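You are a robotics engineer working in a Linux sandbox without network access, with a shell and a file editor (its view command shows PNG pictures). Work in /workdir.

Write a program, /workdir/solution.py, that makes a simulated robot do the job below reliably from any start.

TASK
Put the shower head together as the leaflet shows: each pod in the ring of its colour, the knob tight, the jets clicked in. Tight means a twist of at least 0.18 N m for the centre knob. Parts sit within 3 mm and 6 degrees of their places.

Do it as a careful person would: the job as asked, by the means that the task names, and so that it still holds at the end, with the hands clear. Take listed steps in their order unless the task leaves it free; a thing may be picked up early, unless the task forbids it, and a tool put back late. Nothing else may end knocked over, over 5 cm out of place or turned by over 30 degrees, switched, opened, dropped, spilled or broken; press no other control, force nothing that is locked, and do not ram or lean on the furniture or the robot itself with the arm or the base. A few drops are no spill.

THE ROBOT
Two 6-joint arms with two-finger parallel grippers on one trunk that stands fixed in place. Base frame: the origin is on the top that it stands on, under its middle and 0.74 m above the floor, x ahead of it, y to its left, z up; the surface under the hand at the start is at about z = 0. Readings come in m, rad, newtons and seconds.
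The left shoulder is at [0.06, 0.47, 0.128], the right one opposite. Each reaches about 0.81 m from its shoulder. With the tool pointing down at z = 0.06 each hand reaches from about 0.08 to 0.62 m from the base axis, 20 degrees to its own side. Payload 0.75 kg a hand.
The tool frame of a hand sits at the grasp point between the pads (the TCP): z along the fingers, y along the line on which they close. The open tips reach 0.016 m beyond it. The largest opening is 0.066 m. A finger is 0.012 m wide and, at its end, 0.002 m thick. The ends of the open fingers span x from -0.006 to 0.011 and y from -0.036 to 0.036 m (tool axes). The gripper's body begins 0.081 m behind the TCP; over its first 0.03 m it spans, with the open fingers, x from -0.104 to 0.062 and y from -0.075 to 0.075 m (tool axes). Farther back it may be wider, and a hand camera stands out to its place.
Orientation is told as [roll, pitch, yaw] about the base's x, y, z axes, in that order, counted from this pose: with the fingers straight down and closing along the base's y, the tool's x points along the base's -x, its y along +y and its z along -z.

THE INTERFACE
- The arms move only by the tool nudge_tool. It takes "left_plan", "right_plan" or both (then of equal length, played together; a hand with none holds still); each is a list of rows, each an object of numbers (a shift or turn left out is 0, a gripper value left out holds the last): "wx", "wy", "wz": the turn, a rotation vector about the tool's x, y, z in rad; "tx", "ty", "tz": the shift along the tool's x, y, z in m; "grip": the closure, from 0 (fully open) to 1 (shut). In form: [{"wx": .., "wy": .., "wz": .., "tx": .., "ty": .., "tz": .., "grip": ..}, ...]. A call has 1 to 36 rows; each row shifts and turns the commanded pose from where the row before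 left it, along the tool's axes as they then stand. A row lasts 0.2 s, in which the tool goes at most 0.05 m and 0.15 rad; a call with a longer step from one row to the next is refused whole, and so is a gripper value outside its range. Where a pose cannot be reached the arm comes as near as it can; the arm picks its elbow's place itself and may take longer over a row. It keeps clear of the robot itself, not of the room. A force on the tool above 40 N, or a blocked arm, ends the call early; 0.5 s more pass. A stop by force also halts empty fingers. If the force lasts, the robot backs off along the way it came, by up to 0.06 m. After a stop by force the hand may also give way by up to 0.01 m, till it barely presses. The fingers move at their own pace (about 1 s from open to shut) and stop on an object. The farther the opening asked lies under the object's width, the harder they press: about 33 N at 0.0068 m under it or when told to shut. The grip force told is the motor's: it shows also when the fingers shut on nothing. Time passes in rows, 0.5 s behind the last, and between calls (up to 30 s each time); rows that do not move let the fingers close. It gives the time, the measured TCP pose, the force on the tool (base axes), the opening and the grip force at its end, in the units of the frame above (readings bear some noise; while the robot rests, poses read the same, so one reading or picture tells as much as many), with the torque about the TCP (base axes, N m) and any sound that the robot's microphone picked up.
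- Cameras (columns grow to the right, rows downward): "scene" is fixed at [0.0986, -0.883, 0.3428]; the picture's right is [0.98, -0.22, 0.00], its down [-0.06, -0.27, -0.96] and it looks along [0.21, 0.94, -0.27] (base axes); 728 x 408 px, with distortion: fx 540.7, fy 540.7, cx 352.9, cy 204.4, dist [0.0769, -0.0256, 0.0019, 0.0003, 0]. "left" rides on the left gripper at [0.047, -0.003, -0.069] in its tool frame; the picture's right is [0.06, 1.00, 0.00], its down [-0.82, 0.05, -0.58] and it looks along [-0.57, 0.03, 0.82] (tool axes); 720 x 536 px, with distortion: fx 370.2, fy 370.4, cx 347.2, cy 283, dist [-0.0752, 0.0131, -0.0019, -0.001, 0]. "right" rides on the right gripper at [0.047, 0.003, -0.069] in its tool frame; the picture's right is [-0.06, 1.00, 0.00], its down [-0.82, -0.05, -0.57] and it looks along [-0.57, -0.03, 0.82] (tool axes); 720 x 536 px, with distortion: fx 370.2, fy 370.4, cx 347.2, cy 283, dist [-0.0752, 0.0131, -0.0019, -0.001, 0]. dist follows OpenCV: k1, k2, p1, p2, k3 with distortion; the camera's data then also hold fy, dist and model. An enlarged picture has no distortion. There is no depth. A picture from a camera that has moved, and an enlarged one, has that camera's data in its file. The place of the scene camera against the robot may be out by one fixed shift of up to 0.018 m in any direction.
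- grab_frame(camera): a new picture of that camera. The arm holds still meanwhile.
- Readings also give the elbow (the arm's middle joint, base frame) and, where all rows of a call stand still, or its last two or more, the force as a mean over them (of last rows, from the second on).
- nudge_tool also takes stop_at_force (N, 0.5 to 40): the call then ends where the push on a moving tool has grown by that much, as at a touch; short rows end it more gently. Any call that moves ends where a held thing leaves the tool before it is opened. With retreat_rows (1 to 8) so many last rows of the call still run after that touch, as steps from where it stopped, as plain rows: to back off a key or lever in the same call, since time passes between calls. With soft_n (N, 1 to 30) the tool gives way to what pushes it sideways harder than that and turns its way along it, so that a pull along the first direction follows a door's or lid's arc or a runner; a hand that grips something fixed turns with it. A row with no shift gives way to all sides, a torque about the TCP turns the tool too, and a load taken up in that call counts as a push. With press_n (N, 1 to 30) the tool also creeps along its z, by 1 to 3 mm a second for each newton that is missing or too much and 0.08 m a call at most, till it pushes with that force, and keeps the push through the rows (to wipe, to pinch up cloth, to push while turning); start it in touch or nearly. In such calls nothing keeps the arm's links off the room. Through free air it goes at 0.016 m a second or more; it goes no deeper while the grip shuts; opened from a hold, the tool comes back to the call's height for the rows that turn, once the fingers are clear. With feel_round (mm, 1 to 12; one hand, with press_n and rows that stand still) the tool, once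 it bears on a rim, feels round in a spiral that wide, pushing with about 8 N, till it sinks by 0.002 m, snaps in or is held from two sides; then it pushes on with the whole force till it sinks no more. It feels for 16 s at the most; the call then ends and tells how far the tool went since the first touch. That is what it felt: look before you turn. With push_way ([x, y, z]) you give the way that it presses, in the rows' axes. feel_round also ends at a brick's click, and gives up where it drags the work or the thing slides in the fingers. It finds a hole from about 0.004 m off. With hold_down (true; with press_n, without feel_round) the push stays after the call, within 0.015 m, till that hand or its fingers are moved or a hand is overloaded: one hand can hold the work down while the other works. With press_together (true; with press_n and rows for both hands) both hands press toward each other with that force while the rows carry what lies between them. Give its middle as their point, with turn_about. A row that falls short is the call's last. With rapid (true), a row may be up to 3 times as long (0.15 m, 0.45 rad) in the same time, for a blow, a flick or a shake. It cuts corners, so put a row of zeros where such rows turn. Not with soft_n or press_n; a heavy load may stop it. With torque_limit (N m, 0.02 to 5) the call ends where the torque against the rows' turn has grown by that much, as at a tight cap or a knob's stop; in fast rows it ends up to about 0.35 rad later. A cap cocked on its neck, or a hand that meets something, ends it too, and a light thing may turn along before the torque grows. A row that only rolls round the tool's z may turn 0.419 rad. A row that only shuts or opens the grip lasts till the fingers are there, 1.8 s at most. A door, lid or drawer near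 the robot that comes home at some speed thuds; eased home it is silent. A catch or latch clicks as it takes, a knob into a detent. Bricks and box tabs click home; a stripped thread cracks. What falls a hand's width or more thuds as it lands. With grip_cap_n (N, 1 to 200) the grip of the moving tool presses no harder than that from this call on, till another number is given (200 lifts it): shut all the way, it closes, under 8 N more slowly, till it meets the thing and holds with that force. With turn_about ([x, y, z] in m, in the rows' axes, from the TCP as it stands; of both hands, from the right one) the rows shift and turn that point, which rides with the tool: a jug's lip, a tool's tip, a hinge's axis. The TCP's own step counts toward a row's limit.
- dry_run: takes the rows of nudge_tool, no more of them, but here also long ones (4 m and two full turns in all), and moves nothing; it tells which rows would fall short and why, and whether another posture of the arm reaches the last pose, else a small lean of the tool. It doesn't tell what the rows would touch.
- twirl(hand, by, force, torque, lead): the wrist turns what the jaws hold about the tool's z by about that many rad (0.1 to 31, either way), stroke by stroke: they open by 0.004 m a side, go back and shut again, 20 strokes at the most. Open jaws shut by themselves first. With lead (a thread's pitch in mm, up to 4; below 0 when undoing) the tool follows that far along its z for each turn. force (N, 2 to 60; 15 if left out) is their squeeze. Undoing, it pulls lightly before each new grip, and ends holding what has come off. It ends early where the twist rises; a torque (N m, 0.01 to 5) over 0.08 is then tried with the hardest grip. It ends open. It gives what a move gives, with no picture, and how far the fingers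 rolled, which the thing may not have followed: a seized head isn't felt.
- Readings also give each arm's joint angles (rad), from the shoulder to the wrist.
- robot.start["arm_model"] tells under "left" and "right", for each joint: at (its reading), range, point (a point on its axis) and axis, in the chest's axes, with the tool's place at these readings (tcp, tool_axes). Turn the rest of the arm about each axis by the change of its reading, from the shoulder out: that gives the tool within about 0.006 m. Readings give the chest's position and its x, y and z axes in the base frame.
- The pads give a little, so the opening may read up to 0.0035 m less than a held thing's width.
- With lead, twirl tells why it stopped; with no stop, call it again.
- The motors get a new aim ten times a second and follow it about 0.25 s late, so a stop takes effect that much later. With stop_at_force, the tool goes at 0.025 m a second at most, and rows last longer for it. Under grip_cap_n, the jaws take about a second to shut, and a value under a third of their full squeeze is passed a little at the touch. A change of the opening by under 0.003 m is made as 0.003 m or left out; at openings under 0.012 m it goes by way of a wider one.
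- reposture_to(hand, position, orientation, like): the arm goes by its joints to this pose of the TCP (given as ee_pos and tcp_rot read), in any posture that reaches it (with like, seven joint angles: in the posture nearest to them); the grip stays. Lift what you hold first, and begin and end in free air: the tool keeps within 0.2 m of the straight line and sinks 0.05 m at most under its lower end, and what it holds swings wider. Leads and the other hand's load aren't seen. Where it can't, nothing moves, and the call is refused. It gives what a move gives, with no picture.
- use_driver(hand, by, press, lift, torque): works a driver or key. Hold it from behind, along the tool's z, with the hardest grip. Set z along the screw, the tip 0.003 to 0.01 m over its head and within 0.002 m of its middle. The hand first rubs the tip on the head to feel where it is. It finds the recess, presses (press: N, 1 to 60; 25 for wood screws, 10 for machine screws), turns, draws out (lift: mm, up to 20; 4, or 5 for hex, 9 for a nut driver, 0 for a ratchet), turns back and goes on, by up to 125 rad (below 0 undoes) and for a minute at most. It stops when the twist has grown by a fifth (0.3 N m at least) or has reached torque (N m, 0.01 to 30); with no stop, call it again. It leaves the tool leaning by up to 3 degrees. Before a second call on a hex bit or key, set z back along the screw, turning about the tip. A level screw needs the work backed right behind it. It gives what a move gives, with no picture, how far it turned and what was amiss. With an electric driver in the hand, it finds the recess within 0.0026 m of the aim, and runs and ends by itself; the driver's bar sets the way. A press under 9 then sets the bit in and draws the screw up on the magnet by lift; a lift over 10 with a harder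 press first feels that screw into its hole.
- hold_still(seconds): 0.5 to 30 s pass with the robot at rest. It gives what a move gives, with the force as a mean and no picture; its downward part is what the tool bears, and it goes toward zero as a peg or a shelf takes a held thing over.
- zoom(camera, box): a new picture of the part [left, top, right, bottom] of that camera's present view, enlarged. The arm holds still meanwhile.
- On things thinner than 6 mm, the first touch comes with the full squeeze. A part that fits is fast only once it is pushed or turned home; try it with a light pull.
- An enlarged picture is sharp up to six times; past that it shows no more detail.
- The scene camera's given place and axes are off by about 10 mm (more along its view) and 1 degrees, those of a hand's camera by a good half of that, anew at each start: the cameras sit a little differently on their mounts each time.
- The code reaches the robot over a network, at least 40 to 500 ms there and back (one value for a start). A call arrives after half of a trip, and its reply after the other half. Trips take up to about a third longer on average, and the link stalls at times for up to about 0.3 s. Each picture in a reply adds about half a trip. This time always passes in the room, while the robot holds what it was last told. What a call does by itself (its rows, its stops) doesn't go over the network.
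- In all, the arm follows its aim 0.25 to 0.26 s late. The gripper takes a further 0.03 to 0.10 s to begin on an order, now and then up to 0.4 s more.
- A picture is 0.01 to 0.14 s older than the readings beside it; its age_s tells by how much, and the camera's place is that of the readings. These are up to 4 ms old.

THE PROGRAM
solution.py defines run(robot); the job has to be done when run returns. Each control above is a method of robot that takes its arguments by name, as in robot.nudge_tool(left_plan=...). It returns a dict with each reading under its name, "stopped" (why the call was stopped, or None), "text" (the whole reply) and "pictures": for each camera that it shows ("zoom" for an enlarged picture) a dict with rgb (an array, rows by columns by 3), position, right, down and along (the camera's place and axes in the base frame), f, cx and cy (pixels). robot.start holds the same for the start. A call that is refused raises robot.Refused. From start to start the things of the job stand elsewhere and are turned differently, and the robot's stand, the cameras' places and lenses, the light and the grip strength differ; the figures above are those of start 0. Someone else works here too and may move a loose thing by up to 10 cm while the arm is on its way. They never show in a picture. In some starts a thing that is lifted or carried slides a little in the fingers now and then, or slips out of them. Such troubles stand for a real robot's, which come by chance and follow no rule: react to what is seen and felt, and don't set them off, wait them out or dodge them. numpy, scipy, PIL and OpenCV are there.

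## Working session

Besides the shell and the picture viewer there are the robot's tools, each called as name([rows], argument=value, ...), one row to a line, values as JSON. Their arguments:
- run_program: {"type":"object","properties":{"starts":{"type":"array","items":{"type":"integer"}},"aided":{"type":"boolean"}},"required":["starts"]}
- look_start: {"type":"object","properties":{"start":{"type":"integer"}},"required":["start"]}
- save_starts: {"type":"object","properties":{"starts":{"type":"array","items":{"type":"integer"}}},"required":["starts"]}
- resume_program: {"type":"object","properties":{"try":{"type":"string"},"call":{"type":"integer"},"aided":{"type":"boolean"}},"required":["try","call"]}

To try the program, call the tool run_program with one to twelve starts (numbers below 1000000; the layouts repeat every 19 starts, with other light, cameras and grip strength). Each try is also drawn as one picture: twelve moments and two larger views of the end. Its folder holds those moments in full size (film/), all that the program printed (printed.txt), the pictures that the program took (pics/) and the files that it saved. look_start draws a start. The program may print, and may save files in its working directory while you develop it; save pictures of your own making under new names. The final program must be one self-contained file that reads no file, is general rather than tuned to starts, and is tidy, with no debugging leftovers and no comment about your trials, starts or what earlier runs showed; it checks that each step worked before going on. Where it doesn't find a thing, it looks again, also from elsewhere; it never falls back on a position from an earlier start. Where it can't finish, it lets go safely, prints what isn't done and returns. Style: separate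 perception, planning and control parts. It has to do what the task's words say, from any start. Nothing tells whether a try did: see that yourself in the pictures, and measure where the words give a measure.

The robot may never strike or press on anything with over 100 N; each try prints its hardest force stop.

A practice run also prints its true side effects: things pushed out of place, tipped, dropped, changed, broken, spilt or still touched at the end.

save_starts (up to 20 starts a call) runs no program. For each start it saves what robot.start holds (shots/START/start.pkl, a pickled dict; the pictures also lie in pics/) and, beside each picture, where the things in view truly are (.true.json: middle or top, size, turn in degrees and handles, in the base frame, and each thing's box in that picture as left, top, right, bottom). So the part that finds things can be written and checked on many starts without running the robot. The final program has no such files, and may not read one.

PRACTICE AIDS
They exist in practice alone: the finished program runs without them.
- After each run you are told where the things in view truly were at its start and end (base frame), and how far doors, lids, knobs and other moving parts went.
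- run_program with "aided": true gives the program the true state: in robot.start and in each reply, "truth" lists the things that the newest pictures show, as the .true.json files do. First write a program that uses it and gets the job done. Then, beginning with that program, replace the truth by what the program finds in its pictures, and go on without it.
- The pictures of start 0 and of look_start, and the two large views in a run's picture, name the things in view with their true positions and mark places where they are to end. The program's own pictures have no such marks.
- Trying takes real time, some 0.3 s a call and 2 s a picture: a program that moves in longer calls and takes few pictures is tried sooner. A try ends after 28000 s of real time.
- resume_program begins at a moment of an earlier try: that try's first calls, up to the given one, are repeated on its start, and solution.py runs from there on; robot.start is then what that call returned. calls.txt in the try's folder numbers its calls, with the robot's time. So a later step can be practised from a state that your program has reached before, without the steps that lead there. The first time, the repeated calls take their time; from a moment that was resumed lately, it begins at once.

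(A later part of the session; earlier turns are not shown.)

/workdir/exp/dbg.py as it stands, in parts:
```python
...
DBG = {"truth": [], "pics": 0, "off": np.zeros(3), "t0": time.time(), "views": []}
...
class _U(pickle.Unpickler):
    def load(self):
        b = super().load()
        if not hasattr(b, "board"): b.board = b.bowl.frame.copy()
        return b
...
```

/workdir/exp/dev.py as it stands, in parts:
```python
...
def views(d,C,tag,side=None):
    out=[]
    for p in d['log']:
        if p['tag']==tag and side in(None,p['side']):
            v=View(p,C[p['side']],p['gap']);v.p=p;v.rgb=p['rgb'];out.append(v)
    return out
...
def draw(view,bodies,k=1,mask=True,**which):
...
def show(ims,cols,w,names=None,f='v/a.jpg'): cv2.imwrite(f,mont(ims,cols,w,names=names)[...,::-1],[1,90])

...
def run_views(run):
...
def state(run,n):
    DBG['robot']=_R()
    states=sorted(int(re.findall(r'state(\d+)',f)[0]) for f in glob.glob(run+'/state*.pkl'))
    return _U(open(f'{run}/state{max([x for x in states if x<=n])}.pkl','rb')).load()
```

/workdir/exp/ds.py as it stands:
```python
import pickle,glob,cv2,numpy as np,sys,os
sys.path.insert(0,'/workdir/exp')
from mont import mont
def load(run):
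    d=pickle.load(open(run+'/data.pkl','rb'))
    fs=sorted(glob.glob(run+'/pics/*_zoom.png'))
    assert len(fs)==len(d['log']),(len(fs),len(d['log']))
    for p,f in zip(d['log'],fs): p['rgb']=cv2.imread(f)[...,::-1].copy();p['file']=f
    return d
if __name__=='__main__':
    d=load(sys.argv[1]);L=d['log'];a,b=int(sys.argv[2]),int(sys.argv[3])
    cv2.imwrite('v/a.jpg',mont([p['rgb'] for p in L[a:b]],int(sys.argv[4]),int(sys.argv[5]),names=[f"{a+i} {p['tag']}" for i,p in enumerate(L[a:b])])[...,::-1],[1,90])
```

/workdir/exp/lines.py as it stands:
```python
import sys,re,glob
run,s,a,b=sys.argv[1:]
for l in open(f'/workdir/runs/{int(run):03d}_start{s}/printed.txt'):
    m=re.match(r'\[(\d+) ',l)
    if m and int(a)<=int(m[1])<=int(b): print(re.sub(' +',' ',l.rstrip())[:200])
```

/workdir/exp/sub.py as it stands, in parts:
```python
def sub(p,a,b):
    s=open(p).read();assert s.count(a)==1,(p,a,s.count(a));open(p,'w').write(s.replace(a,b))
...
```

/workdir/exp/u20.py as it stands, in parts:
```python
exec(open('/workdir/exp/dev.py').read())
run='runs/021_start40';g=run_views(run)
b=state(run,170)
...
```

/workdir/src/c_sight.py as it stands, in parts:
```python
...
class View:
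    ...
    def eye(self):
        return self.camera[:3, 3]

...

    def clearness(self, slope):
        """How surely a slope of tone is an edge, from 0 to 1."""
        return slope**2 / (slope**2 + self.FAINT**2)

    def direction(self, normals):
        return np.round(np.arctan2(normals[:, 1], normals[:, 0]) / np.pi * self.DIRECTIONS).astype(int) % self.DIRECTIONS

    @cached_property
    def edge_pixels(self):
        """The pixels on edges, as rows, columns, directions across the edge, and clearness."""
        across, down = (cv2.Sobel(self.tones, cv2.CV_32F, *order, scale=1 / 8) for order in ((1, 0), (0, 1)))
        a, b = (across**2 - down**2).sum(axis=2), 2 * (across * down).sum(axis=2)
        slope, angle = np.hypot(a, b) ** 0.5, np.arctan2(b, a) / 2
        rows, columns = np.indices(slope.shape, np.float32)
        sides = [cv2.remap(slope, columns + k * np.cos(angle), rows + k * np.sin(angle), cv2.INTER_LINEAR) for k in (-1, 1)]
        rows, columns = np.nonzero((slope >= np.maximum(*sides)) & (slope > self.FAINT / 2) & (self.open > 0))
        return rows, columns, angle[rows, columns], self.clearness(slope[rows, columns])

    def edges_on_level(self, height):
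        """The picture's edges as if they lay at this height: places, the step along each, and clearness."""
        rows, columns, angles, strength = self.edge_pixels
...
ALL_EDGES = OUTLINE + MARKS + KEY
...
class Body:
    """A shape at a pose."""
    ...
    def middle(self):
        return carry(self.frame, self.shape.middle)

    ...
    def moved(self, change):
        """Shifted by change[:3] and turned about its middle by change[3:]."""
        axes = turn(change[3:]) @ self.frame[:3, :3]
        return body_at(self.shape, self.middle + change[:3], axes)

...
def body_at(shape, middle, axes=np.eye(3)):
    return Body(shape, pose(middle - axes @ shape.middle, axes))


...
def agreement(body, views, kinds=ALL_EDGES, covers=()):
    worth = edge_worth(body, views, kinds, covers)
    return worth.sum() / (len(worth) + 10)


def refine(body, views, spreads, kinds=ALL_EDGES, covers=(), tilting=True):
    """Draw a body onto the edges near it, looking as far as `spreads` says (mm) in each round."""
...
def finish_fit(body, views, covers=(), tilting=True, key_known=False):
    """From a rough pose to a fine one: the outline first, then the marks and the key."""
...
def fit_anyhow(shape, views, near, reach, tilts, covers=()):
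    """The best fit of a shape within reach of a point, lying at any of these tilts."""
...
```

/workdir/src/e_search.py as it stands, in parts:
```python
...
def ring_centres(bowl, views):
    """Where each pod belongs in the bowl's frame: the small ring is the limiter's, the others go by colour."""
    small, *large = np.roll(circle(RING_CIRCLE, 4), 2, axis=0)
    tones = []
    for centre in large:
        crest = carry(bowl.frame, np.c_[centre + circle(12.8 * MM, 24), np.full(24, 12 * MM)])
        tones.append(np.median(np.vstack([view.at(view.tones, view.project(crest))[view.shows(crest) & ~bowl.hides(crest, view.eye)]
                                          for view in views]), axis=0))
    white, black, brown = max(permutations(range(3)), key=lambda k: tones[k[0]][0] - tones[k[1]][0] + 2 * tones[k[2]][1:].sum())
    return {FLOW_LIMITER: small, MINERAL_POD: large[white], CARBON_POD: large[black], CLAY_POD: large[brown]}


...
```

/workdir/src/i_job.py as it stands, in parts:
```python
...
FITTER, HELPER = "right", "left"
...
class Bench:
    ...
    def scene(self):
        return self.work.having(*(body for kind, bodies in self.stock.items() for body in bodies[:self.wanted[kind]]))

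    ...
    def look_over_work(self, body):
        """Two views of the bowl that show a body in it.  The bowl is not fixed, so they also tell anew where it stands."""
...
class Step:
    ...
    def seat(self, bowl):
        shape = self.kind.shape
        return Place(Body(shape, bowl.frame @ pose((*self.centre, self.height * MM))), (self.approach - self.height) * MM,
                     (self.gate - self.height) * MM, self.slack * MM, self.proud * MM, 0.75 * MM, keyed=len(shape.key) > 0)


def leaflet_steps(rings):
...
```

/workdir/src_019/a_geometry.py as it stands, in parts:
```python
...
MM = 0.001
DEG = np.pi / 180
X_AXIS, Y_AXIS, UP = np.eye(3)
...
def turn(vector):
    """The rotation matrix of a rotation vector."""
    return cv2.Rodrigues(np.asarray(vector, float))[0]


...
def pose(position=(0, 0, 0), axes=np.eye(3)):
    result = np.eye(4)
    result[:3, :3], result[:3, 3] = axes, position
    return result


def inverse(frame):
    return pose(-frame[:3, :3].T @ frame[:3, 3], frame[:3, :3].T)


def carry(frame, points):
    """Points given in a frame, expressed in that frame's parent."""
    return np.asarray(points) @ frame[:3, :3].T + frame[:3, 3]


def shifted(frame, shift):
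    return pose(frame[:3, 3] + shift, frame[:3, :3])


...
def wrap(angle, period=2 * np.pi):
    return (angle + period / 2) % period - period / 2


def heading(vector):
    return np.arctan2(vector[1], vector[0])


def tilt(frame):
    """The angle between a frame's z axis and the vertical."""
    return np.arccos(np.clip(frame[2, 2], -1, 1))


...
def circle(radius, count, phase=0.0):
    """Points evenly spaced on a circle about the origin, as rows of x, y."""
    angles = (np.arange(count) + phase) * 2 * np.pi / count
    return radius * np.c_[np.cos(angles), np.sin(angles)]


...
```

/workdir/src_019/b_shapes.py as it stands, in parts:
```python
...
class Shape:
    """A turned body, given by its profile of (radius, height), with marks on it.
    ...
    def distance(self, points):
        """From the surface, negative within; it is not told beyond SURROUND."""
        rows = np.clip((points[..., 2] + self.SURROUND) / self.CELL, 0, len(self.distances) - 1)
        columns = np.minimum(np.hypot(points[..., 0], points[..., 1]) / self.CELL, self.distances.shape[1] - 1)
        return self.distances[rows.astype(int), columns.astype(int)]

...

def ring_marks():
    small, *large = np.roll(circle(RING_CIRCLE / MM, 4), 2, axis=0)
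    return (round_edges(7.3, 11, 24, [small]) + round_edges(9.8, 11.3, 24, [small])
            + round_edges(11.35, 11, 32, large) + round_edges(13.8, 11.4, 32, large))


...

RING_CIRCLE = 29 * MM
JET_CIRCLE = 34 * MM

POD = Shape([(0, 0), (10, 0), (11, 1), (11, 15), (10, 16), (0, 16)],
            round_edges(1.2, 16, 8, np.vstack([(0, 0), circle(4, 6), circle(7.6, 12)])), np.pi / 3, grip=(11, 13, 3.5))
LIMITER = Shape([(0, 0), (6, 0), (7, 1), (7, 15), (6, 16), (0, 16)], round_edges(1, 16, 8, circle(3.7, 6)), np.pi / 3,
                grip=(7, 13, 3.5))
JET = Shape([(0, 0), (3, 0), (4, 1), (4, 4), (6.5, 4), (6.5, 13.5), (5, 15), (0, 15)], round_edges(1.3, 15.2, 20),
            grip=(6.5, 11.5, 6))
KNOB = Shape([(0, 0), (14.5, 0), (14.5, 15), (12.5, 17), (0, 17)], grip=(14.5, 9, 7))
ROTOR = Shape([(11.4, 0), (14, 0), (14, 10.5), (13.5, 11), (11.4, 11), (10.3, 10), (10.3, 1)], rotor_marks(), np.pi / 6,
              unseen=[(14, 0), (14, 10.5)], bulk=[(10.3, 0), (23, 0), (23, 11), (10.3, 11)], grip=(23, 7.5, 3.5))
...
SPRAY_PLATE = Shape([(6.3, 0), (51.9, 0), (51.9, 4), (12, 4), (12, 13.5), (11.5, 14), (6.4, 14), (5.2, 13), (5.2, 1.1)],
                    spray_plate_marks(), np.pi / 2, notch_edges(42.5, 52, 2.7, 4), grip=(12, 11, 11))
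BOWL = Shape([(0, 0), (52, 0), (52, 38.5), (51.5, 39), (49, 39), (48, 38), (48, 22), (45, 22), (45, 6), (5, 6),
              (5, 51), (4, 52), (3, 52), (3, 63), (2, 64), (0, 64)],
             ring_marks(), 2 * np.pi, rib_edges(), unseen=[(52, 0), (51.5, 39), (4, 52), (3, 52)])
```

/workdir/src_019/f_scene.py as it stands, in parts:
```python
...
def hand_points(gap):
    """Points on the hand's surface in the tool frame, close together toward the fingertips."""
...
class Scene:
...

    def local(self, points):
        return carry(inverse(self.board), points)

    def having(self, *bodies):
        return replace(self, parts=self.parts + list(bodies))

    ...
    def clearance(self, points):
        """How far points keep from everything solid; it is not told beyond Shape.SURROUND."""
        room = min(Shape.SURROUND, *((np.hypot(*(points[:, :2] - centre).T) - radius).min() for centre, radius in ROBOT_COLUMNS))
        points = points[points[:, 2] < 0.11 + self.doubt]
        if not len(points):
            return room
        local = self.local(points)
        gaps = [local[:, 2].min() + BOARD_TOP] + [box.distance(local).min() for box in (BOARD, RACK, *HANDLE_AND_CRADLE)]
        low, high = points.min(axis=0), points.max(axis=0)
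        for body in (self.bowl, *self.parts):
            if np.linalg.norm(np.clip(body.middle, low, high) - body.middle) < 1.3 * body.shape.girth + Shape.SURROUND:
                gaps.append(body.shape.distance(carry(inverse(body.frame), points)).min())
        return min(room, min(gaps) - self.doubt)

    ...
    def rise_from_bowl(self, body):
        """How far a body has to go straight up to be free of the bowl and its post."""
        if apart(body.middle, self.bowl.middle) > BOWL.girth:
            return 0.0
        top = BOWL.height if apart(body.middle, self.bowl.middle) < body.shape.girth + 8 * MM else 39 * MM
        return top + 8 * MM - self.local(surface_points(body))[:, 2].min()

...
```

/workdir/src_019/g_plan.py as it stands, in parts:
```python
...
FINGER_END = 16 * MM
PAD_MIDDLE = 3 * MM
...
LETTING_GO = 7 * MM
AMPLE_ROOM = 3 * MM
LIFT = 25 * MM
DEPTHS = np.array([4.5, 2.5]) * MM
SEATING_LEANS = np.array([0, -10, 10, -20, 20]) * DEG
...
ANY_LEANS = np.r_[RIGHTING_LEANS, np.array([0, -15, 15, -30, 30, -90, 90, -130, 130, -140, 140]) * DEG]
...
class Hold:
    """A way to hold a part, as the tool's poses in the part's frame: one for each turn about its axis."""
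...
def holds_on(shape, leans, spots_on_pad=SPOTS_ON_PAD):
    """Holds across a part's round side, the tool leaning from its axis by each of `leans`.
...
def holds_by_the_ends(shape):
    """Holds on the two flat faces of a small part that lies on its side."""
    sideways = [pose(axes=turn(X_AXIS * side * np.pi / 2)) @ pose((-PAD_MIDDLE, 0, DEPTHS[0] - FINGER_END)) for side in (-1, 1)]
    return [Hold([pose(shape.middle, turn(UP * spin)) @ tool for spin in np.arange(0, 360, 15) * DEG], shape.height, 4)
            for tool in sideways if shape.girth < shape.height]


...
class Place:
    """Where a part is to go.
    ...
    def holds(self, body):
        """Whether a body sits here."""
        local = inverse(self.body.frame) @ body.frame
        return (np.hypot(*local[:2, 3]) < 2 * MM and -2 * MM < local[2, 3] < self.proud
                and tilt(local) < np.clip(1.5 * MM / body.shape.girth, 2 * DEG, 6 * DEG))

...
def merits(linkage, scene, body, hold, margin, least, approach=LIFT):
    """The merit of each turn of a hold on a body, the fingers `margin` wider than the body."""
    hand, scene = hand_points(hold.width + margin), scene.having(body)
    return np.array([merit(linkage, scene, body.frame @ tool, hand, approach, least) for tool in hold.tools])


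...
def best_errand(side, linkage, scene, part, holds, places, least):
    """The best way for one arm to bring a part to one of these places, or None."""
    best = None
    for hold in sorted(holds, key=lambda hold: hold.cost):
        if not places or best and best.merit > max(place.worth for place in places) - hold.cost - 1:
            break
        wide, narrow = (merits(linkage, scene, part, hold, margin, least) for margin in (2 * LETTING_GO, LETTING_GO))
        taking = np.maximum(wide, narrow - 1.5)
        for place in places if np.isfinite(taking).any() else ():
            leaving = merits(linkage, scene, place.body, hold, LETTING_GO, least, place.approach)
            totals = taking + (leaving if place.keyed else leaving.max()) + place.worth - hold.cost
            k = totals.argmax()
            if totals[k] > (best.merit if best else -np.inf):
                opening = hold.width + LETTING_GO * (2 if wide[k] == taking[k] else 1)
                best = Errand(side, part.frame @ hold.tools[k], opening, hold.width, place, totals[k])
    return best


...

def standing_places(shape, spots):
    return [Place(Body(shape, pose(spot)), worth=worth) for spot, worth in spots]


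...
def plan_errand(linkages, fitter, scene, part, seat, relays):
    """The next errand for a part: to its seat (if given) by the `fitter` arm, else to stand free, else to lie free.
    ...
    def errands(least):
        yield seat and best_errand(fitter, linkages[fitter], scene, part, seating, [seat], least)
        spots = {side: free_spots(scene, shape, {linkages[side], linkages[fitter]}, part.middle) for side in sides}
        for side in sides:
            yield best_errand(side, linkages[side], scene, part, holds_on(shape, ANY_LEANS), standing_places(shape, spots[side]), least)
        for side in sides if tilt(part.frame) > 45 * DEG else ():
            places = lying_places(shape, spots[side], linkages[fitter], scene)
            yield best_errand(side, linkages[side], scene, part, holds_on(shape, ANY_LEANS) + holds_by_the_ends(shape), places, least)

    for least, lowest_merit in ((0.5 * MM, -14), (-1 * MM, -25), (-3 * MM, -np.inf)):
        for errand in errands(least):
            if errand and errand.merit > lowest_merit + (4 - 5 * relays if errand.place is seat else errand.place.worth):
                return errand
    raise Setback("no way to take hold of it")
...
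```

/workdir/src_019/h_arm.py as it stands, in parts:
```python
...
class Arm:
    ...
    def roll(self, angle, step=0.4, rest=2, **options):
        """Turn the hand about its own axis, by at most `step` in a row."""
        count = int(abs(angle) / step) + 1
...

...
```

```bash
cd /workdir; cat exp/dbg.py | head -90; python exp/lines.py 21 51 560 700 | grep -v "line_up\|stock" | head -50
```

```text
# ---- debugging aids
import pickle, time, os
np.set_printoptions(precision=2, suppress=True, linewidth=220)
DBG = {"truth": [], "pics": 0, "off": np.zeros(3), "t0": time.time(), "views": []}
NAMES = {"white pod": "mineral bead pod", "black pod": "carbon bead pod", "brown pod": "clay bead pod", "rotor": "massage rotor", "jet": "jet nozzle"}
def log(*a):
    print("[%d p%d]" % (getattr(DBG.get("robot"), "_n", 0), DBG["pics"]), *a, flush=True)
def saw(reply, arm):
    DBG["pics"] += 1
    for t in reply.get("truth") or []:
        if "centre" in t:
            DBG["truth"] = [u for u in DBG["truth"] if u["name"] != t["name"] or (t["name"] == "jet nozzle" and apart(u["centre"], t["centre"]) > 0.008)] + [t]
    p = {k: v for k, v in reply["pictures"]["zoom"].items() if k != "rgb"}
    p.update(n=DBG["robot"]._n, side=arm.side, gap=arm.gap, errors=arm.calibration.errors.copy(), mount=arm.calibration.given_mount, truth=reply.get("truth"))
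    with open("views.pkl", "ab") as f: pickle.dump(p, f)
def true_of(kind, body):
    ts = [t for t in DBG["truth"] if t["name"] == NAMES.get(kind.name, kind.name)]
    if not ts: return ""
    t = min(ts, key=lambda t: apart(t["centre"], body.middle))
    return "| truth off %s tilt %s" % ((body.middle - t["centre"]) / MM, t.get("tilt"))
def log_reply(arm):
    extra = [l[:230] for l in arm.reply['text'].split('\n') if not l.startswith(('left_', 'right_', 'chest', 'clock', 'right joints', 'left joints', 'stops so'))]
    if extra: log('  >>', extra)
def log_fit(tag, kind, body, colour, more=''):
    log(tag, kind.name, "score %.2f col %.2f" % (body.score, colour), body.middle / MM, "tilt %.1f" % (tilt(body.frame) / DEG), true_of(kind, body), more)
def log_stock(bench):
    for kind, bodies in bench.stock.items():
        ts = [t for t in DBG["truth"] if t["name"] == NAMES.get(kind.name, kind.name)]
        log("stock", kind.name, " ".join("%.2f%s(%d,%d)" % (b.score, "*" if any(apart(t["centre"], b.middle) < 0.012 for t in ts) else "", *(b.middle[:2] / MM)) for b in bodies))
def log_errand(e, part, seat):
    log("errand", e.side, "SEAT" if e.place is seat else "to %s tilt %d" % (e.place.body.middle / MM, tilt(e.place.body.frame) / DEG), "merit %.1f" % e.merit, "open %.0f" % (e.opening / MM), "psi %.0f slant %.0f" % (np.arccos(np.clip(-e.grasp[:3, 2] @ part.axis, -1, 1)) / DEG, 180 - tilt(e.grasp) / DEG), "t=%.0f" % (time.time() - DBG["t0"]))
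class _P(pickle.Pickler):
    def persistent_id(self, o):
        if o is DBG["robot"]: return "robot"
        if isinstance(o, (Shape, Kind)): return next(k for k, v in globals().items() if v is o)
        if isinstance(o, type) and globals().get(o.__name__) is o: return o.__name__
class _U(pickle.Unpickler):
    def load(self):
        b = super().load()
        if not hasattr(b, "board"): b.board = b.bowl.frame.copy()
        return b
    def persistent_load(self, k): return DBG["robot"] if k == "robot" else globals()[k]
def checkpoint(bench, robot, tag):
    log("=====", tag, "t=%.0f clock=%s" % (time.time() - DBG["t0"], bench.arms["right"].reply.get("clock")))
    with open("state%d.pkl" % robot._n, "wb") as f: _P(f).dump(bench)
def restore(bench, robot):
    DBG["robot"] = robot
    return bench
def make_bench(robot):
    DBG["robot"] = robot
    if RESUME:
        import io
        b = _U(io.BytesIO(RESUME)).load()
        for a in b.arms.values(): a.held = getattr(a, 'held', None); a.sounds = []
        return b
    with open("start.pkl", "wb") as f: pickle.dump({k: v for k, v in robot.start.items() if k != "pictures"}, f)
    return Bench(robot)
[565 p202] inspect right black pod score 0.31 col 0.56 [ 454.73 -388.23 26.89] tilt 150.9 | truth off [ 63.73 -290.23 -2.11] tilt 90 bear 4.1
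[571 p205] search bowl [(np.float32(0.53), array([403.86, -94.26, 26.91]))]
[577 p208] inspect right black pod score 0.77 col 0.71 [403.88 -94.07 27.63] tilt 90.4 | truth off [12.88 3.93 -1.37] tilt 90 bear 0.2
[577 p208] errand right to [ 335.05 -194.97 19.13] tilt 0 merit -32.5 open 29 psi 50 slant 43 t=2264
[579 p209] hover 0.59 0.85 [-2.8 -3.6 0. ] [0.56 0.37 0.13]
[584 p209] met 5.587103943229282 [1.7, 0.0, 9.3]
[584 p209] SETBACK the fingers met something
[593 p212] inspect right black pod score 0.74 col 0.59 [402.59 -95.95 28.64] tilt 90.2 | truth off [13.59 4.05 -0.36] tilt 90 bear 1.1
[593 p212] errand right to [ 335.05 -194.97 19.13] tilt 0 merit -26.3 open 36 psi 50 slant 42 t=2351
[595 p213] hover 0.57 0.72 [0.8 0. 0. ] [-0.53 0.48 -0.76]
[601 p213] met 3.145110803583789 [-0.4, -2.9, 5.7]
[601 p213] SETBACK the fingers met something
[610 p216] inspect right black pod score 0.79 col 0.62 [402.72 -96.13 28.19] tilt 90.3 | truth off [13.72 3.87 -0.81] tilt 90 bear 0.7
[610 p216] errand right to [ 335.05 -194.97 19.13] tilt 0 merit -27.1 open 36 psi 50 slant 43 t=2442
[612 p217] hover 0.58 0.74 [0.6 0.2 0. ] [-0.22 0.37 -0.2 ]
[618 p217] met 3.1600594052128073 [3.3, -0.5, 14.8]
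[618 p217] SETBACK the fingers met something
[627 p220] inspect right black pod score 0.75 col 0.72 [402.67 -95.61 28.11] tilt 90.2 | truth off [13.67 4.39 -0.89] tilt 90 bear 0.6
[627 p220] errand right to [ 335.05 -194.97 19.13] tilt 0 merit -26.8 open 36 psi 50 slant 42 t=2539
[629 p221] hover 0.59 0.73 [0.4 0. 0. ] [-0.11 0.19 -0.07]
[635 p221] met 3.2628545307133923 [2.5, -0.7, 14.2]
[635 p221] SETBACK the fingers met something
[644 p224] inspect right black pod score 0.63 col 0.61 [402.74 -95.97 28.63] tilt 90.0 | truth off [13.74 3.03 -0.37] tilt 90 bear 1.1
[644 p224] errand right to [ 335.05 -194.97 19.13] tilt 0 merit -26.2 open 36 psi 50 slant 42 t=2627
[646 p225] hover 0.54 0.70 [1. 0.4 0. ] [-0.61 0.25 -0.43]
[651 p225] met 3.2899935988911984 [1.0, -1.5, 11.0]
[651 p225] SETBACK the fingers met something
[660 p228] inspect right black pod score 0.69 col 0.64 [402.78 -96.02 28.53] tilt 90.4 | truth off [12.78 2.98 -0.47] tilt 90 bear 1.0
[660 p228] errand right to [ 335.05 -194.97 19.13] tilt 0 merit -26.8 open 36 psi 50 slant 43 t=2725
[662 p229] hover 0.60 0.77 [ 0.6 -0.2 0. ] [-0.74 0.57 -0.64]
[667 p229] met 3.0732536275166513 [-0.5, -1.1, 4.7]
[667 p229] SETBACK the fingers met something
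[676 p232] inspect right black pod score 0.74 col 0.63 [403.08 -95.79 28.43] tilt 90.3 | truth off [13.08 3.21 -0.57] tilt 90 bear 0.9
[676 p232] errand right to [ 335.05 -194.97 19.13] tilt 0 merit -27.1 open 36 psi 50 slant 43 t=2806
[678 p233] hover 0.55 0.75 [ 0.2 -0.4 0. ] [-0.47 0.64 -0.49]
[685 p233] closed in [0.63 0.41 2.64] [0.6, -2.1, 9.3]
[687 p233] gap 20.3 22.0 23.9 [0.24 0.29 2.83]
[690 p234] in hand 0.92 [ 5.53 0. 16.98] -> [ 4.9 -0.69 19.27] axis [ 44. -0. -36.7] -> [ 44.9 5.78 -35.12]
[692 p235] in hand 0.92 [ 4.9 -0.69 19.27] -> [ 4.9 -0.68 19.3 ] axis [ 44.9 5.78 -35.12] -> [ 44.91 5.72 -35.12]
[695 p236] in hand 0.89 [ 4.9 -0.68 19.3 ] -> [ 4.94 -0.68 19.16] axis [ 44.91 5.72 -35.12] -> [ 45.09 5.66 -34.89]
[696 p236] sunk [-0.37 0.82 0.19] [-1.6, -0.5, 4.5]
[697 p236] pushed [-0.4 1. -0.01] [-0.4, -0.3, 7.0]
```

```bash
cd /workdir; rm -rf src_021; cp -r src src_021; cat exp/sub.py; cat > exp/settle.py <<'E'
"""plausible resting poses of small parts in the bowl -> exp/rests.pkl"""
exec(open('/workdir/exp/dev.py').read())
rng=np.random.default_rng(1)
RL=Shape([(11.35,0),(13.8,0),(13.8,6),(11.35,6)]);RS=Shape([(7.3,0),(9.8,0),(9.8,6),(7.3,6)])
C=np.roll(circle(RING_CIRCLE,4),2,axis=0)
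def dense(shape):
    P=[]
    pr=shape.profile
    for a,b in zip(pr,pr[1:]):
        for t in np.arange(0,1,1/max(1,round(np.linalg.norm(b-a)/(1.5*MM)))):
            r,z=a+(b-a)*t;n=int(2*np.pi*r/(1.5*MM))+1
            P.append(np.c_[circle(r,n),np.full(n,z)])
    return np.vstack(P)
out=[]
for trial in range(90):
    n=trial%6
    solids=[(BOWL,np.zeros(3))]+[(RS if k==0 else RL,np.r_[c,6*MM]) for k,c in enumerate(C)]
    order=[0,2,3,1]
    if n<4:
        shape=LIMITER if n==0 else POD
        solids+=[(LIMITER if k==0 else POD,np.r_[C[k],6*MM]) for k in order[:n]]
    else:
        shape=JET;solids=[(BOWL,np.zeros(3)),(SPRAY_PLATE,UP*39*MM),(KNOB,UP*53*MM)]+[(JET,np.r_[c,39*MM]) for c in circle(JET_CIRCLE,4,.5)[:(n-4)*3]]
        n=8+(n-4)*3
    P=dense(shape)
    def pen(b):
        p=carry(b.frame,P);return -min(s.distance(p-o).min() for s,o in solids)
    a=rng.uniform(0,7);r=rng.uniform(.012,.04) if n<4 else rng.uniform(.022,.045)
    b=body_at(shape,np.array([r*np.cos(a),r*np.sin(a),.085]),Rotation.random(random_state=trial).as_matrix())
    for it in range(5000):
        s=rng.choice([.1,.3,1])
        d=np.r_[rng.normal(size=2)*MM,-abs(rng.normal())*MM*rng.choice([1,.1]),rng.normal(size=3)*.1]*s
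        c=b.moved(d)
        if pen(c)<0.11*MM: b=c
    print(trial,n,b.middle/MM,'r %.0f tilt %.0f'%(np.hypot(*b.middle[:2])/MM,tilt(b.frame)/DEG),flush=True)
    if np.hypot(*b.middle[:2])<.052 and b.middle[2]>0: out.append((n,b.frame))
pickle.dump(out,open('exp/rests.pkl','wb'))
E
time python exp/settle.py | tail -40
```

```text
def sub(p,a,b):
    s=open(p).read();assert s.count(a)==1,(p,a,s.count(a));open(p,'w').write(s.replace(a,b))
A,B,C,D,E,F,G,H,I=['/workdir/src/%s.py'%n for n in('a_geometry','b_shapes','c_sight','d_calib','e_search','f_scene','g_plan','h_arm','i_job')]
50 2 [ 10.06 -11.34  20.52] r 15 tilt 76
51 3 [ -0.1  -29.4   14.01] r 29 tilt 0
52 8 [21.06 19.43 49.47] r 29 tilt 90
53 11 [ -17.34   29.76 -935.14] r 34 tilt 113
54 0 [ 26.98 -22.96  14.01] r 35 tilt 180
55 1 [29.    0.09 17.48] r 29 tilt 86
56 2 [-12.39  10.63  17.05] r 16 tilt 21
57 3 [-25.13  19.84  16.98] r 32 tilt 90
58 8 [37.87  8.84 49.46] r 39 tilt 90
59 11 [ -8.23 -18.59  50.21] r 20 tilt 50
60 0 [-18.26  18.68  14.01] r 26 tilt 0
61 1 [-24.9  -23.03  14.01] r 34 tilt 0
62 2 [ 23.1  -22.74  16.98] r 32 tilt 90
63 3 [-13.24  10.68  16.98] r 17 tilt 90
64 8 [-12.95 -25.21  49.46] r 28 tilt 90
65 11 [36.18  5.59 49.46] r 37 tilt 90
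66 0 [  1.14 -27.19  12.97] r 27 tilt 90
67 1 [  0.12 -28.98  14.01] r 29 tilt 180
68 2 [ 0.39 29.25 14.02] r 29 tilt 180
69 3 [ -0.13 -29.05  14.01] r 29 tilt 180
70 8 [ 22.17 -19.69  49.46] r 30 tilt 90
71 11 [28.65 10.08 50.2 ] r 30 tilt 50
72 0 [29.11 -4.08 14.01] r 29 tilt 0
73 1 [29.09 -0.43 14.  ] r 29 tilt 0
74 2 [25.47  3.94 30.01] r 26 tilt 0
75 3 [12.29 11.07 24.46] r 17 tilt 36
76 8 [ -8.54 -37.37  49.46] r 38 tilt 90
77 11 [-37.29  -7.87  49.46] r 38 tilt 90
78 0 [10.6  10.56 13.  ] r 15 tilt 90
79 1 [22.77 23.18 16.84] r 32 tilt 19
80 2 [23.41 23.32 16.82] r 33 tilt 161
81 3 [ 23.56 -23.28  16.86] r 33 tilt 161
82 8 [ 37.31 -10.84  50.21] r 39 tilt 50
83 11 [ 9.03 29.79 50.5 ] r 31 tilt 0
84 0 [ -0.51 -29.64  14.01] r 30 tilt 0
85 1 [-25.33 -22.54  14.02] r 34 tilt 180
86 2 [ -17.92  -57.32 -858.34] r 60 tilt 70
87 3 [-23.06  23.39  16.98] r 33 tilt 90
88 8 [23.74 12.65 50.51] r 27 tilt 180
89 11 [ -0.59 -24.35  49.46] r 24 tilt 90
real	1m19.106s
user	1m19.042s
sys	0m0.134s
```

```bash
cd /workdir; cat > exp/u21.py <<'E'
"""planner on resting poses in the bowl"""
exec(open('/workdir/exp/dev.py').read().replace('/workdir/src/','/workdir/'+__import__('sys').argv[1]+'/'))
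b=state('runs/021_start40',170)
RL=Shape([(11.35,0),(13.8,0),(13.8,6),(11.35,6)]);RS=Shape([(7.3,0),(9.8,0),(9.8,6),(7.3,6)])
rings=[Body(RS if k==0 else RL,b.bowl.frame@pose((*c,6*MM))) for k,c in enumerate(np.roll(circle(RING_CIRCLE,4),2,axis=0))]
steps=leaflet_steps(b.rings);R=pickle.load(open('exp/rests.pkl','rb'));res=[]
b.rings={k:c for k,c in zip(b.rings,np.roll(circle(RING_CIRCLE,4),2,axis=0)[[0,2,3,1]])};steps=leaflet_steps(b.rings)
sel=[int(x) for x in sys.argv[2:]] or range(len(R))
for i in sel:
    n,f=R[i]
    b.fitted=[s.seat(b.bowl).body for s in steps[:n]];step=steps[n];seat=step.seat(b.bowl)
    part=Body(step.kind.shape,b.bowl.frame@f)
    if seat.holds(part): continue
    t0=time.process_time();m=carry(f,part.shape.middle)/MM
    try:
        e=plan_errand(b.linkages,FITTER,b.scene,part,seat,0)
        room=min(b.scene.having(*rings,part).clearance(carry(shifted(e.grasp,UP*h*MM),hand_points(e.opening))) for h in range(0,44,2))/MM
        s="%s merit %.1f open +%.0f psi %.0f slant %.0f ends %d"%('SEAT' if e.place is seat else 'to %3d'%(tilt(e.place.body.frame)/DEG),e.merit,(e.opening-e.width)/MM,np.arccos(np.clip(-e.grasp[:3,2]@part.axis,-1,1))/DEG,180-tilt(e.grasp)/DEG,e.width==part.shape.height)
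    except Setback: room=-9;s='NONE'
    res.append(room)
    print(i,n,'r %.0f a %.0f z %.0f tilt %.0f'%(np.hypot(*m[:2]),heading(m)/DEG,m[2],tilt(f)/DEG),'| room %.1f'%room,s,'%.0fs'%(time.process_time()-t0),flush=True)
res=np.array(res);print([(t,(res>t).sum()) for t in (0.4,-.5,-1.1,-2,-4,-10)])
E
(python exp/u21.py src_021 > /tmp/old.txt 2>&1 &) 
python - <<'E'
exec(open('exp/sub.py').read())
sub(B,"""def ring_marks():
    small, *large = np.roll(circle(RING_CIRCLE / MM, 4), 2, axis=0)
""","""def ring_marks():
    small, *large = RING_CENTRES / MM
""")
sub(B,"RING_CIRCLE = 29 * MM\n","RING_CIRCLE = 29 * MM  #DBG\nRING_CENTRES = -circle(29 * MM, 4)\n")
s=open(B).read().rstrip('\n')+"""
RINGS = [Shape([(inner, 0), (inner + 2.5, 0), (inner + 2.5, 6), (inner, 6)]) for inner in (7.3, 11.3, 11.3, 11.3)]
""";open(B,'w').write(s)
sub(E,"    small, *large = np.roll(circle(RING_CIRCLE, 4), 2, axis=0)\n","    small, *large = RING_CENTRES\n")
sub(F,"""    def local(self, points):""","""    @cached_property
    def solids(self):
        rings = [Body(ring, self.bowl.frame @ pose((*centre, 6 * MM))) for ring, centre in zip(RINGS, RING_CENTRES)]
        return [self.bowl, *rings, *self.parts]

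    def local(self, points):""")
sub(F,"""        for body in (self.bowl, *self.parts):
            if np.linalg.norm""","""        for body in self.solids:
            if np.linalg.norm""")
E
sleep 500; cat /tmp/old.txt
```

```text
0 0 r 31 a -178 z 16 tilt 126 | room 0.9 to  89 merit -15.1 open +7 psi 130 slant 12 ends 0 4s
1 1 r 34 a 139 z 14 tilt 180 | room -2.9 to  89 merit -21.2 open +14 psi 130 slant 50 ends 0 21s
2 2 r 27 a 139 z 17 tilt 19 | room -1.9 SEAT merit -11.3 open +14 psi 0 slant 19 ends 0 11s
3 3 r 32 a 42 z 17 tilt 89 | room -2.8 to   0 merit -19.7 open +14 psi 50 slant 39 ends 0 15s
4 8 r 27 a 88 z 49 tilt 90 | room 2.6 to  89 merit -10.0 open +14 psi 90 slant 0 ends 0 5s
5 11 r 31 a 108 z 49 tilt 90 | room -1.6 to  89 merit -15.9 open +14 psi 90 slant 0 ends 1 21s
6 0 r 13 a -49 z 15 tilt 109 | room -1.3 to  89 merit -18.8 open +7 psi 90 slant 23 ends 1 8s
7 1 r 32 a 43 z 17 tilt 90 | room -1.3 to  89 merit -18.4 open +7 psi 90 slant 30 ends 0 12s
8 2 r 32 a -141 z 17 tilt 90 | room -2.5 to   0 merit -35.1 open +7 psi 50 slant 42 ends 0 15s
9 3 r 18 a 144 z 17 tilt 90 | room -1.9 to   0 merit -16.8 open +14 psi 50 slant 40 ends 0 15s
10 8 r 23 a -32 z 49 tilt 90 | room 1.3 to  89 merit -11.8 open +14 psi 90 slant 0 ends 1 4s
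11 11 r 28 a -107 z 51 tilt 180 | room -0.2 to  89 merit -19.1 open +14 psi 130 slant 50 ends 0 15s
12 0 r 34 a 48 z 13 tilt 90 | room -1.8 to  89 merit -20.7 open +7 psi 90 slant 15 ends 0 16s
13 1 r 29 a 90 z 17 tilt 86 | room -0.5 to  89 merit -14.4 open +14 psi 90 slant 30 ends 1 11s
14 2 r 32 a -48 z 17 tilt 90 | room -1.9 to  89 merit -16.4 open +7 psi 90 slant 15 ends 1 19s
15 3 r 32 a 86 z 33 tilt 90 | room 1.9 to  89 merit -11.1 open +7 psi 90 slant 15 ends 1 4s
16 8 r 28 a -48 z 51 tilt 180 | room 2.4 to  89 merit -17.5 open +14 psi 140 slant 40 ends 0 16s
17 11 r 22 a 179 z 49 tilt 90 | room -0.8 to   0 merit -14.8 open +7 psi 40 slant 50 ends 0 10s
18 0 r 35 a -133 z 13 tilt 90 | room -1.0 to  89 merit -25.8 open +14 psi 130 slant 40 ends 0 11s
19 1 r 32 a 144 z 17 tilt 90 | room -2.5 to   0 merit -18.7 open +14 psi 50 slant 40 ends 0 15s
20 2 r 34 a -139 z 14 tilt 0 | room -0.5 SEAT merit -11.6 open +7 psi 20 slant 20 ends 0 5s
21 3 r 33 a -139 z 17 tilt 90 | room -2.3 to  89 merit -14.4 open +14 psi 90 slant 0 ends 0 21s
22 8 r 31 a 86 z 49 tilt 90 | room 3.9 to  89 merit -8.4 open +14 psi 90 slant 0 ends 0 5s
23 11 r 34 a 179 z 51 tilt 0 | room 4.0 SEAT merit -0.5 open +14 psi 0 slant 0 ends 0 0s
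24 0 r 30 a 90 z 13 tilt 90 | room -3.0 to   0 merit -19.8 open +7 psi 40 slant 50 ends 0 12s
25 1 r 35 a -180 z 33 tilt 86 | room -2.0 to   0 merit -18.0 open +14 psi 50 slant 38 ends 0 18s
26 2 r 25 a -112 z 20 tilt 180 | room 2.3 to  89 merit -15.1 open +14 psi 140 slant 40 ends 0 9s
27 3 r 32 a -142 z 17 tilt 90 | room -2.8 to   0 merit -34.0 open +7 psi 50 slant 42 ends 0 16s
28 8 r 40 a 157 z 49 tilt 90 | room 2.4 to   0 merit -10.6 open +14 psi 40 slant 50 ends 0 2s
29 11 r 25 a -159 z 49 tilt 90 | room -0.8 to   0 merit -18.5 open +7 psi 40 slant 52 ends 0 9s
30 0 r 31 a 45 z 13 tilt 90 | room -3.0 to   0 merit -41.2 open +14 psi 50 slant 49 ends 0 12s
31 1 r 29 a 0 z 14 tilt 180 | room 3.6 to  89 merit -16.4 open +14 psi 140 slant 40 ends 0 6s
32 2 r 29 a -90 z 14 tilt 0 | room 3.0 SEAT merit -4.8 open +14 psi 20 slant 20 ends 0 2s
33 3 r 19 a -53 z 19 tilt 21 | room 0.6 to   0 merit -10.1 open +14 psi 15 slant 15 ends 0 2s
34 8 r 29 a 148 z 50 tilt 51 | room 4.1 SEAT merit -3.9 open +14 psi 10 slant 41 ends 0 2s
35 11 r 41 a 84 z 51 tilt 180 | room 1.8 to  89 merit -17.4 open +14 psi 130 slant 50 ends 0 7s
36 0 r 27 a 2 z 13 tilt 90 | room 0.3 to  89 merit -11.0 open +14 psi 90 slant 15 ends 1 4s
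37 1 r 32 a -47 z 17 tilt 90 | room -1.3 to  89 merit -25.3 open +14 psi 90 slant 30 ends 0 14s
38 2 r 21 a 136 z 17 tilt 23 | room 1.1 SEAT merit -6.5 open +14 psi 10 slant 17 ends 0 2s
39 3 r 33 a 46 z 18 tilt 97 | room -1.0 to  89 merit -24.3 open +14 psi 130 slant 33 ends 0 12s
40 8 r 48 a 26 z 49 tilt 90 | room 0.7 to  89 merit -13.5 open +14 psi 90 slant 15 ends 1 8s
41 11 r 39 a -17 z 49 tilt 90 | room 2.4 to   0 merit -10.9 open +14 psi 40 slant 50 ends 0 3s
42 0 r 31 a -177 z 16 tilt 53 | room 1.3 to   0 merit -13.6 open +7 psi 50 slant 12 ends 0 1s
43 1 r 34 a -44 z 17 tilt 91 | room -1.3 to  89 merit -15.0 open +7 psi 130 slant 39 ends 0 6s
44 2 r 32 a -42 z 17 tilt 89 | room -3.0 to   0 merit -18.6 open +14 psi 50 slant 39 ends 0 15s
45 3 r 32 a 42 z 17 tilt 90 | room -9.0 NONE 21s
46 8 r 33 a -8 z 50 tilt 50 | room 3.5 to   0 merit -6.0 open +14 psi 40 slant 10 ends 0 8s
47 11 r 45 a -86 z 49 tilt 90 | room 0.8 to   0 merit -12.7 open +14 psi 40 slant 52 ends 0 3s
48 0 r 32 a -146 z 13 tilt 90 | room -3.1 to   0 merit -21.7 open +7 psi 50 slant 40 ends 0 12s
49 1 r 33 a -46 z 17 tilt 19 | room 0.6 to   0 merit -9.7 open +14 psi 30 slant 26 ends 0 7s
```

```bash
cd /workdir; pkill -f u21.py; python - <<'E'
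exec(open('exp/sub.py').read())
sub(G,'''    """Holds on the two flat faces of a small part that lies on its side."""
    sideways = [pose(axes=turn(X_AXIS * side * np.pi / 2)) @ pose((-PAD_MIDDLE, 0, DEPTHS[0] - FINGER_END)) for side in (-1, 1)]
    return [Hold([pose(shape.middle, turn(UP * spin)) @ tool for spin in np.arange(0, 360, 15) * DEG], shape.height, 4)
            for tool in sideways if shape.girth < shape.height]
''','''    """Holds on the two flat faces of a small part that lies on its side; the tips go past its axis, or stop short of it."""
    holds, spins = [], np.arange(0, 360, 15) * DEG
    for side, (depth, cost) in product((-1, 1), ((DEPTHS[0], 4), (5.5 * MM - shape.radius, 5))):
        tool = pose(axes=turn(X_AXIS * side * np.pi / 2)) @ pose((-PAD_MIDDLE, 0, depth - FINGER_END))
        holds.append(Hold([pose(shape.middle, turn(UP * spin)) @ tool for spin in spins], shape.height, cost))
    return holds if shape.girth < shape.height else []
''')
sub(G,'''        wide, narrow = (merits(linkage, scene, part, hold, margin, least) for margin in (2 * LETTING_GO, LETTING_GO))
        taking = np.maximum(wide, narrow - 1.5)
''','''        by_margin = np.array([merits(linkage, scene, part, hold, margin, least) - cost for margin, cost in MARGINS])
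        taking = by_margin.max(axis=0)
''')
sub(G,'''                opening = hold.width + LETTING_GO * (2 if wide[k] == taking[k] else 1)
''','''                opening = hold.width + MARGINS[by_margin[:, k].argmax()][0]
''')
sub(G,"AMPLE_ROOM = 3 * MM\n","MARGINS = ((2 * LETTING_GO, 0), (LETTING_GO, 1.5), (4 * MM, 2))\nAMPLE_ROOM = 3 * MM\n")
sub(G,'''def standing_places(shape, spots):
    return [Place(Body(shape, pose(spot)), worth=worth) for spot, worth in spots]
''','''def standing_places(shape, spots, axes=np.eye(3)):
    return [Place(body_at(shape, spot + shape.middle, axes), worth=worth) for spot, worth in spots]
''')
sub(G,'''holds_on(shape, ANY_LEANS) + holds_by_the_ends(shape), places, least)

    for least, lowest_merit in ((0.5 * MM, -14), (-1 * MM, -25), (-3 * MM, -np.inf)):''','''holds_on(shape, ANY_LEANS) + holds_by_the_ends(shape), places, least)
        if tilt(part.frame) > 135 * DEG and scene.rise_from_bowl(part):
            places = standing_places(shape, spots[fitter], turn(X_AXIS * np.pi))
            yield best_errand(fitter, linkages[fitter], scene, part, holds_on(shape, wrap(SEATING_LEANS + np.pi)), places, least)

    for least, lowest_merit in ((0.5 * MM, -14), (-0.5 * MM, -25), (-1.5 * MM, -np.inf), (-3 * MM, -np.inf)):''')
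E
grep -n "def wrap" -A3 src/a_geometry.py
(python exp/u21.py src 1 2 3 5 6 7 8 9 12 13 14 17 18 > /tmp/n1.txt 2>&1 &) ; python exp/u21.py src 19 20 21 24 25 27 29 30 37 39 43 44 45 48 > /tmp/n2.txt 2>&1; sleep 20; cat /tmp/n1.txt /tmp/n2.txt
```

```text
66:def wrap(angle, period=2 * np.pi):
67-    return (angle + period / 2) % period - period / 2
68-
69-
1 1 r 34 a 139 z 14 tilt 180 | room 0.1 to 180 merit -14.8 open +4 psi 160 slant 20 ends 0 22s
2 2 r 27 a 139 z 17 tilt 19 | room -1.3 SEAT merit -13.2 open +7 psi 10 slant 10 ends 0 15s
3 3 r 32 a 42 z 17 tilt 89 | room 0.2 to  89 merit -15.9 open +7 psi 90 slant 1 ends 1 14s
5 11 r 31 a 108 z 49 tilt 90 | room 2.0 to  89 merit -12.9 open +14 psi 90 slant 45 ends 1 8s
6 0 r 13 a -49 z 15 tilt 109 | room -0.5 to  89 merit -18.4 open +4 psi 90 slant 23 ends 1 10s
7 1 r 32 a 43 z 17 tilt 90 | room -1.5 to  89 merit -18.1 open +4 psi 90 slant 0 ends 1 23s
8 2 r 32 a -141 z 17 tilt 90 | room -0.9 to  89 merit -16.4 open +4 psi 90 slant 15 ends 1 22s
9 3 r 18 a 144 z 17 tilt 90 | room 0.6 to  89 merit -13.8 open +4 psi 90 slant 0 ends 1 6s
12 0 r 34 a 48 z 13 tilt 90 | room -1.3 to  89 merit -21.6 open +4 psi 90 slant 30 ends 0 17s
13 1 r 29 a 90 z 17 tilt 86 | room 1.1 to  89 merit -14.9 open +4 psi 90 slant 5 ends 1 5s
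14 2 r 32 a -48 z 17 tilt 90 | room -0.4 to  89 merit -16.5 open +7 psi 90 slant 15 ends 1 13s
17 11 r 22 a 179 z 49 tilt 90 | room 1.6 to   0 merit -13.8 open +4 psi 40 slant 50 ends 0 3s
18 0 r 35 a -133 z 13 tilt 90 | room -1.1 to  89 merit -18.2 open +4 psi 90 slant 15 ends 0 17s
[(0.4, np.int64(4)), (-0.5, np.int64(8)), (-1.1, np.int64(10)), (-2, np.int64(13)), (-4, np.int64(13)), (-10, np.int64(13))]
19 1 r 32 a 144 z 17 tilt 90 | room 0.6 to  89 merit -14.0 open +4 psi 90 slant 0 ends 1 5s
20 2 r 34 a -139 z 14 tilt 0 | room -0.2 SEAT merit -10.4 open +4 psi 10 slant 10 ends 0 9s
21 3 r 33 a -139 z 17 tilt 90 | room -1.5 to  89 merit -15.7 open +7 psi 90 slant 0 ends 0 21s
24 0 r 30 a 90 z 13 tilt 90 | room -1.2 to  89 merit -18.4 open +4 psi 90 slant 15 ends 0 18s
25 1 r 35 a -180 z 33 tilt 86 | room 1.4 to  89 merit -13.8 open +4 psi 90 slant 16 ends 1 5s
27 3 r 32 a -142 z 17 tilt 90 | room -1.0 to  89 merit -16.5 open +4 psi 90 slant 15 ends 1 23s
29 11 r 25 a -159 z 49 tilt 90 | room -0.3 to   0 merit -15.4 open +4 psi 40 slant 50 ends 0 10s
30 0 r 31 a 45 z 13 tilt 90 | room -1.4 to  89 merit -18.7 open +7 psi 90 slant 30 ends 0 19s
37 1 r 32 a -47 z 17 tilt 90 | room -1.4 to  89 merit -16.2 open +7 psi 90 slant 0 ends 1 21s
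39 3 r 33 a 46 z 18 tilt 97 | room 0.2 to  89 merit -15.5 open +4 psi 90 slant 7 ends 1 13s
43 1 r 34 a -44 z 17 tilt 91 | room 0.1 to  89 merit -16.6 open +4 psi 130 slant 39 ends 0 16s
44 2 r 32 a -42 z 17 tilt 89 | room 0.4 to  89 merit -14.9 open +4 psi 90 slant 1 ends 1 14s
45 3 r 32 a 42 z 17 tilt 90 | room -1.5 to  89 merit -15.7 open +14 psi 90 slant 15 ends 1 23s
48 0 r 32 a -146 z 13 tilt 90 | room -1.0 to  89 merit -17.0 open +14 psi 90 slant 30 ends 1 18s
[(0.4, np.int64(3)), (-0.5, np.int64(7)), (-1.1, np.int64(9)), (-2, np.int64(14)), (-4, np.int64(14)), (-10, np.int64(14))]
```

```bash
cd /workdir; cat runs/0{19,20,21}_start*/printed.txt | grep "line_up" | sed 's/.*line_up \[//; s/\].*//' | awk '{print $3}' | sort -n | awk '{a[NR]=$1} END{print NR; for(i=NR-60;i<=NR;i++) printf "%s ", a[i]; print ""; for(i=1;i<20;i++) printf "%s ", a[i]}'
cat > exp/u22.py <<'E'
exec(open('/workdir/exp/dev.py').read())
run='runs/021_start46';g=run_views(run)
ims=[]
for k in (123,127):
    b=state(run,434);step=leaflet_steps(b.rings)[len(b.fitted)];V=[g(k-1),g(k)];it=iter(V)
    b.close_ups=lambda *a,**k:None;b.add_view=lambda arm,views,*a:views.append(next(it))
    b.look_over_work(step.seat(b.bowl).body);seat=step.seat(b.bowl)
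    f=fit_anyhow(ROTOR,V,seat.body.middle,2*MM,(0,),b.covers)
    print(f.score,carry(inverse(seat.body.frame),f.frame[:3,3])/MM,tilt(f.frame)/DEG)
    f=fit_anyhow(ROTOR,V,seat.body.middle,2*MM,(0,15),b.covers)
    print(f.score,carry(inverse(seat.body.frame),f.frame[:3,3])/MM,tilt(f.frame)/DEG)
    f2=finish_fit(seat.body,V,b.covers,tilting=False);f2=refine(f2,V,(.3,.3,.2),ALL_EDGES,b.covers)
    print(agreement(f2,V,ALL_EDGES,b.covers),carry(inverse(seat.body.frame),f2.frame[:3,3])/MM,tilt(f2.frame)/DEG)
    ims+=[draw(v,[f2],covers=b.covers) for v in V]
show(ims,2,700)
E
python exp/u22.py
```

```text
1781
2.13 2.16 2.17 2.18 2.22 2.24 2.26 2.28 2.28 2.3 2.34 2.36 2.37 2.42 2.43 2.45 2.47 2.47 2.48 2.49 2.54 2.6 2.66 2.75 2.87 3.02 3.08 3.13 3.39 3.59 3.68 4. 4.36 4.45 4.57 4.67 4.71 4.96 5.86 16.47 16.55 16.66 16.7 16.71 16.72 16.72 16.77 16.77 16.79 16.81 16.84 16.84 16.94 17.01 17.01 17.06 17.07 17.12 17.12 17.16 17.16 
-8.53 -8.37 -6.44 -6.32 -6.29 -6.13 -5.9 -5.52 -5.51 -5.38 -5.1 -4.96 -4.96 -4.91 -4.81 -4.81 -4.73 -4.71 -4.68 [0 p0]    bowl [0.62 0.66] [-0.11  0.26 -0.26] [ 0.15 -0.72] [0.54 0.55] heading -0.79
0.5093676 [ 0.15 -0.76  0.5 ] 0.19184782409155682
0.5093676 [ 0.15 -0.76  0.5 ] 0.19184782409155682
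0.51292795 [ 0.12 -0.76  0.5 ] 0.2750635743649116
[0 p0]    bowl [0.64 0.7 ] [ 0.09  0.05 -0.2 ] [ 0.1 -0.3] [0.53 0.56] heading -0.63
0.46556687 [ 0.13 -0.8   0.85] 0.4041624941635574
0.46556687 [ 0.13 -0.8   0.85] 0.4041624941635574
0.4643435 [ 0.12 -0.81  0.84] 0.43243207812275536
```

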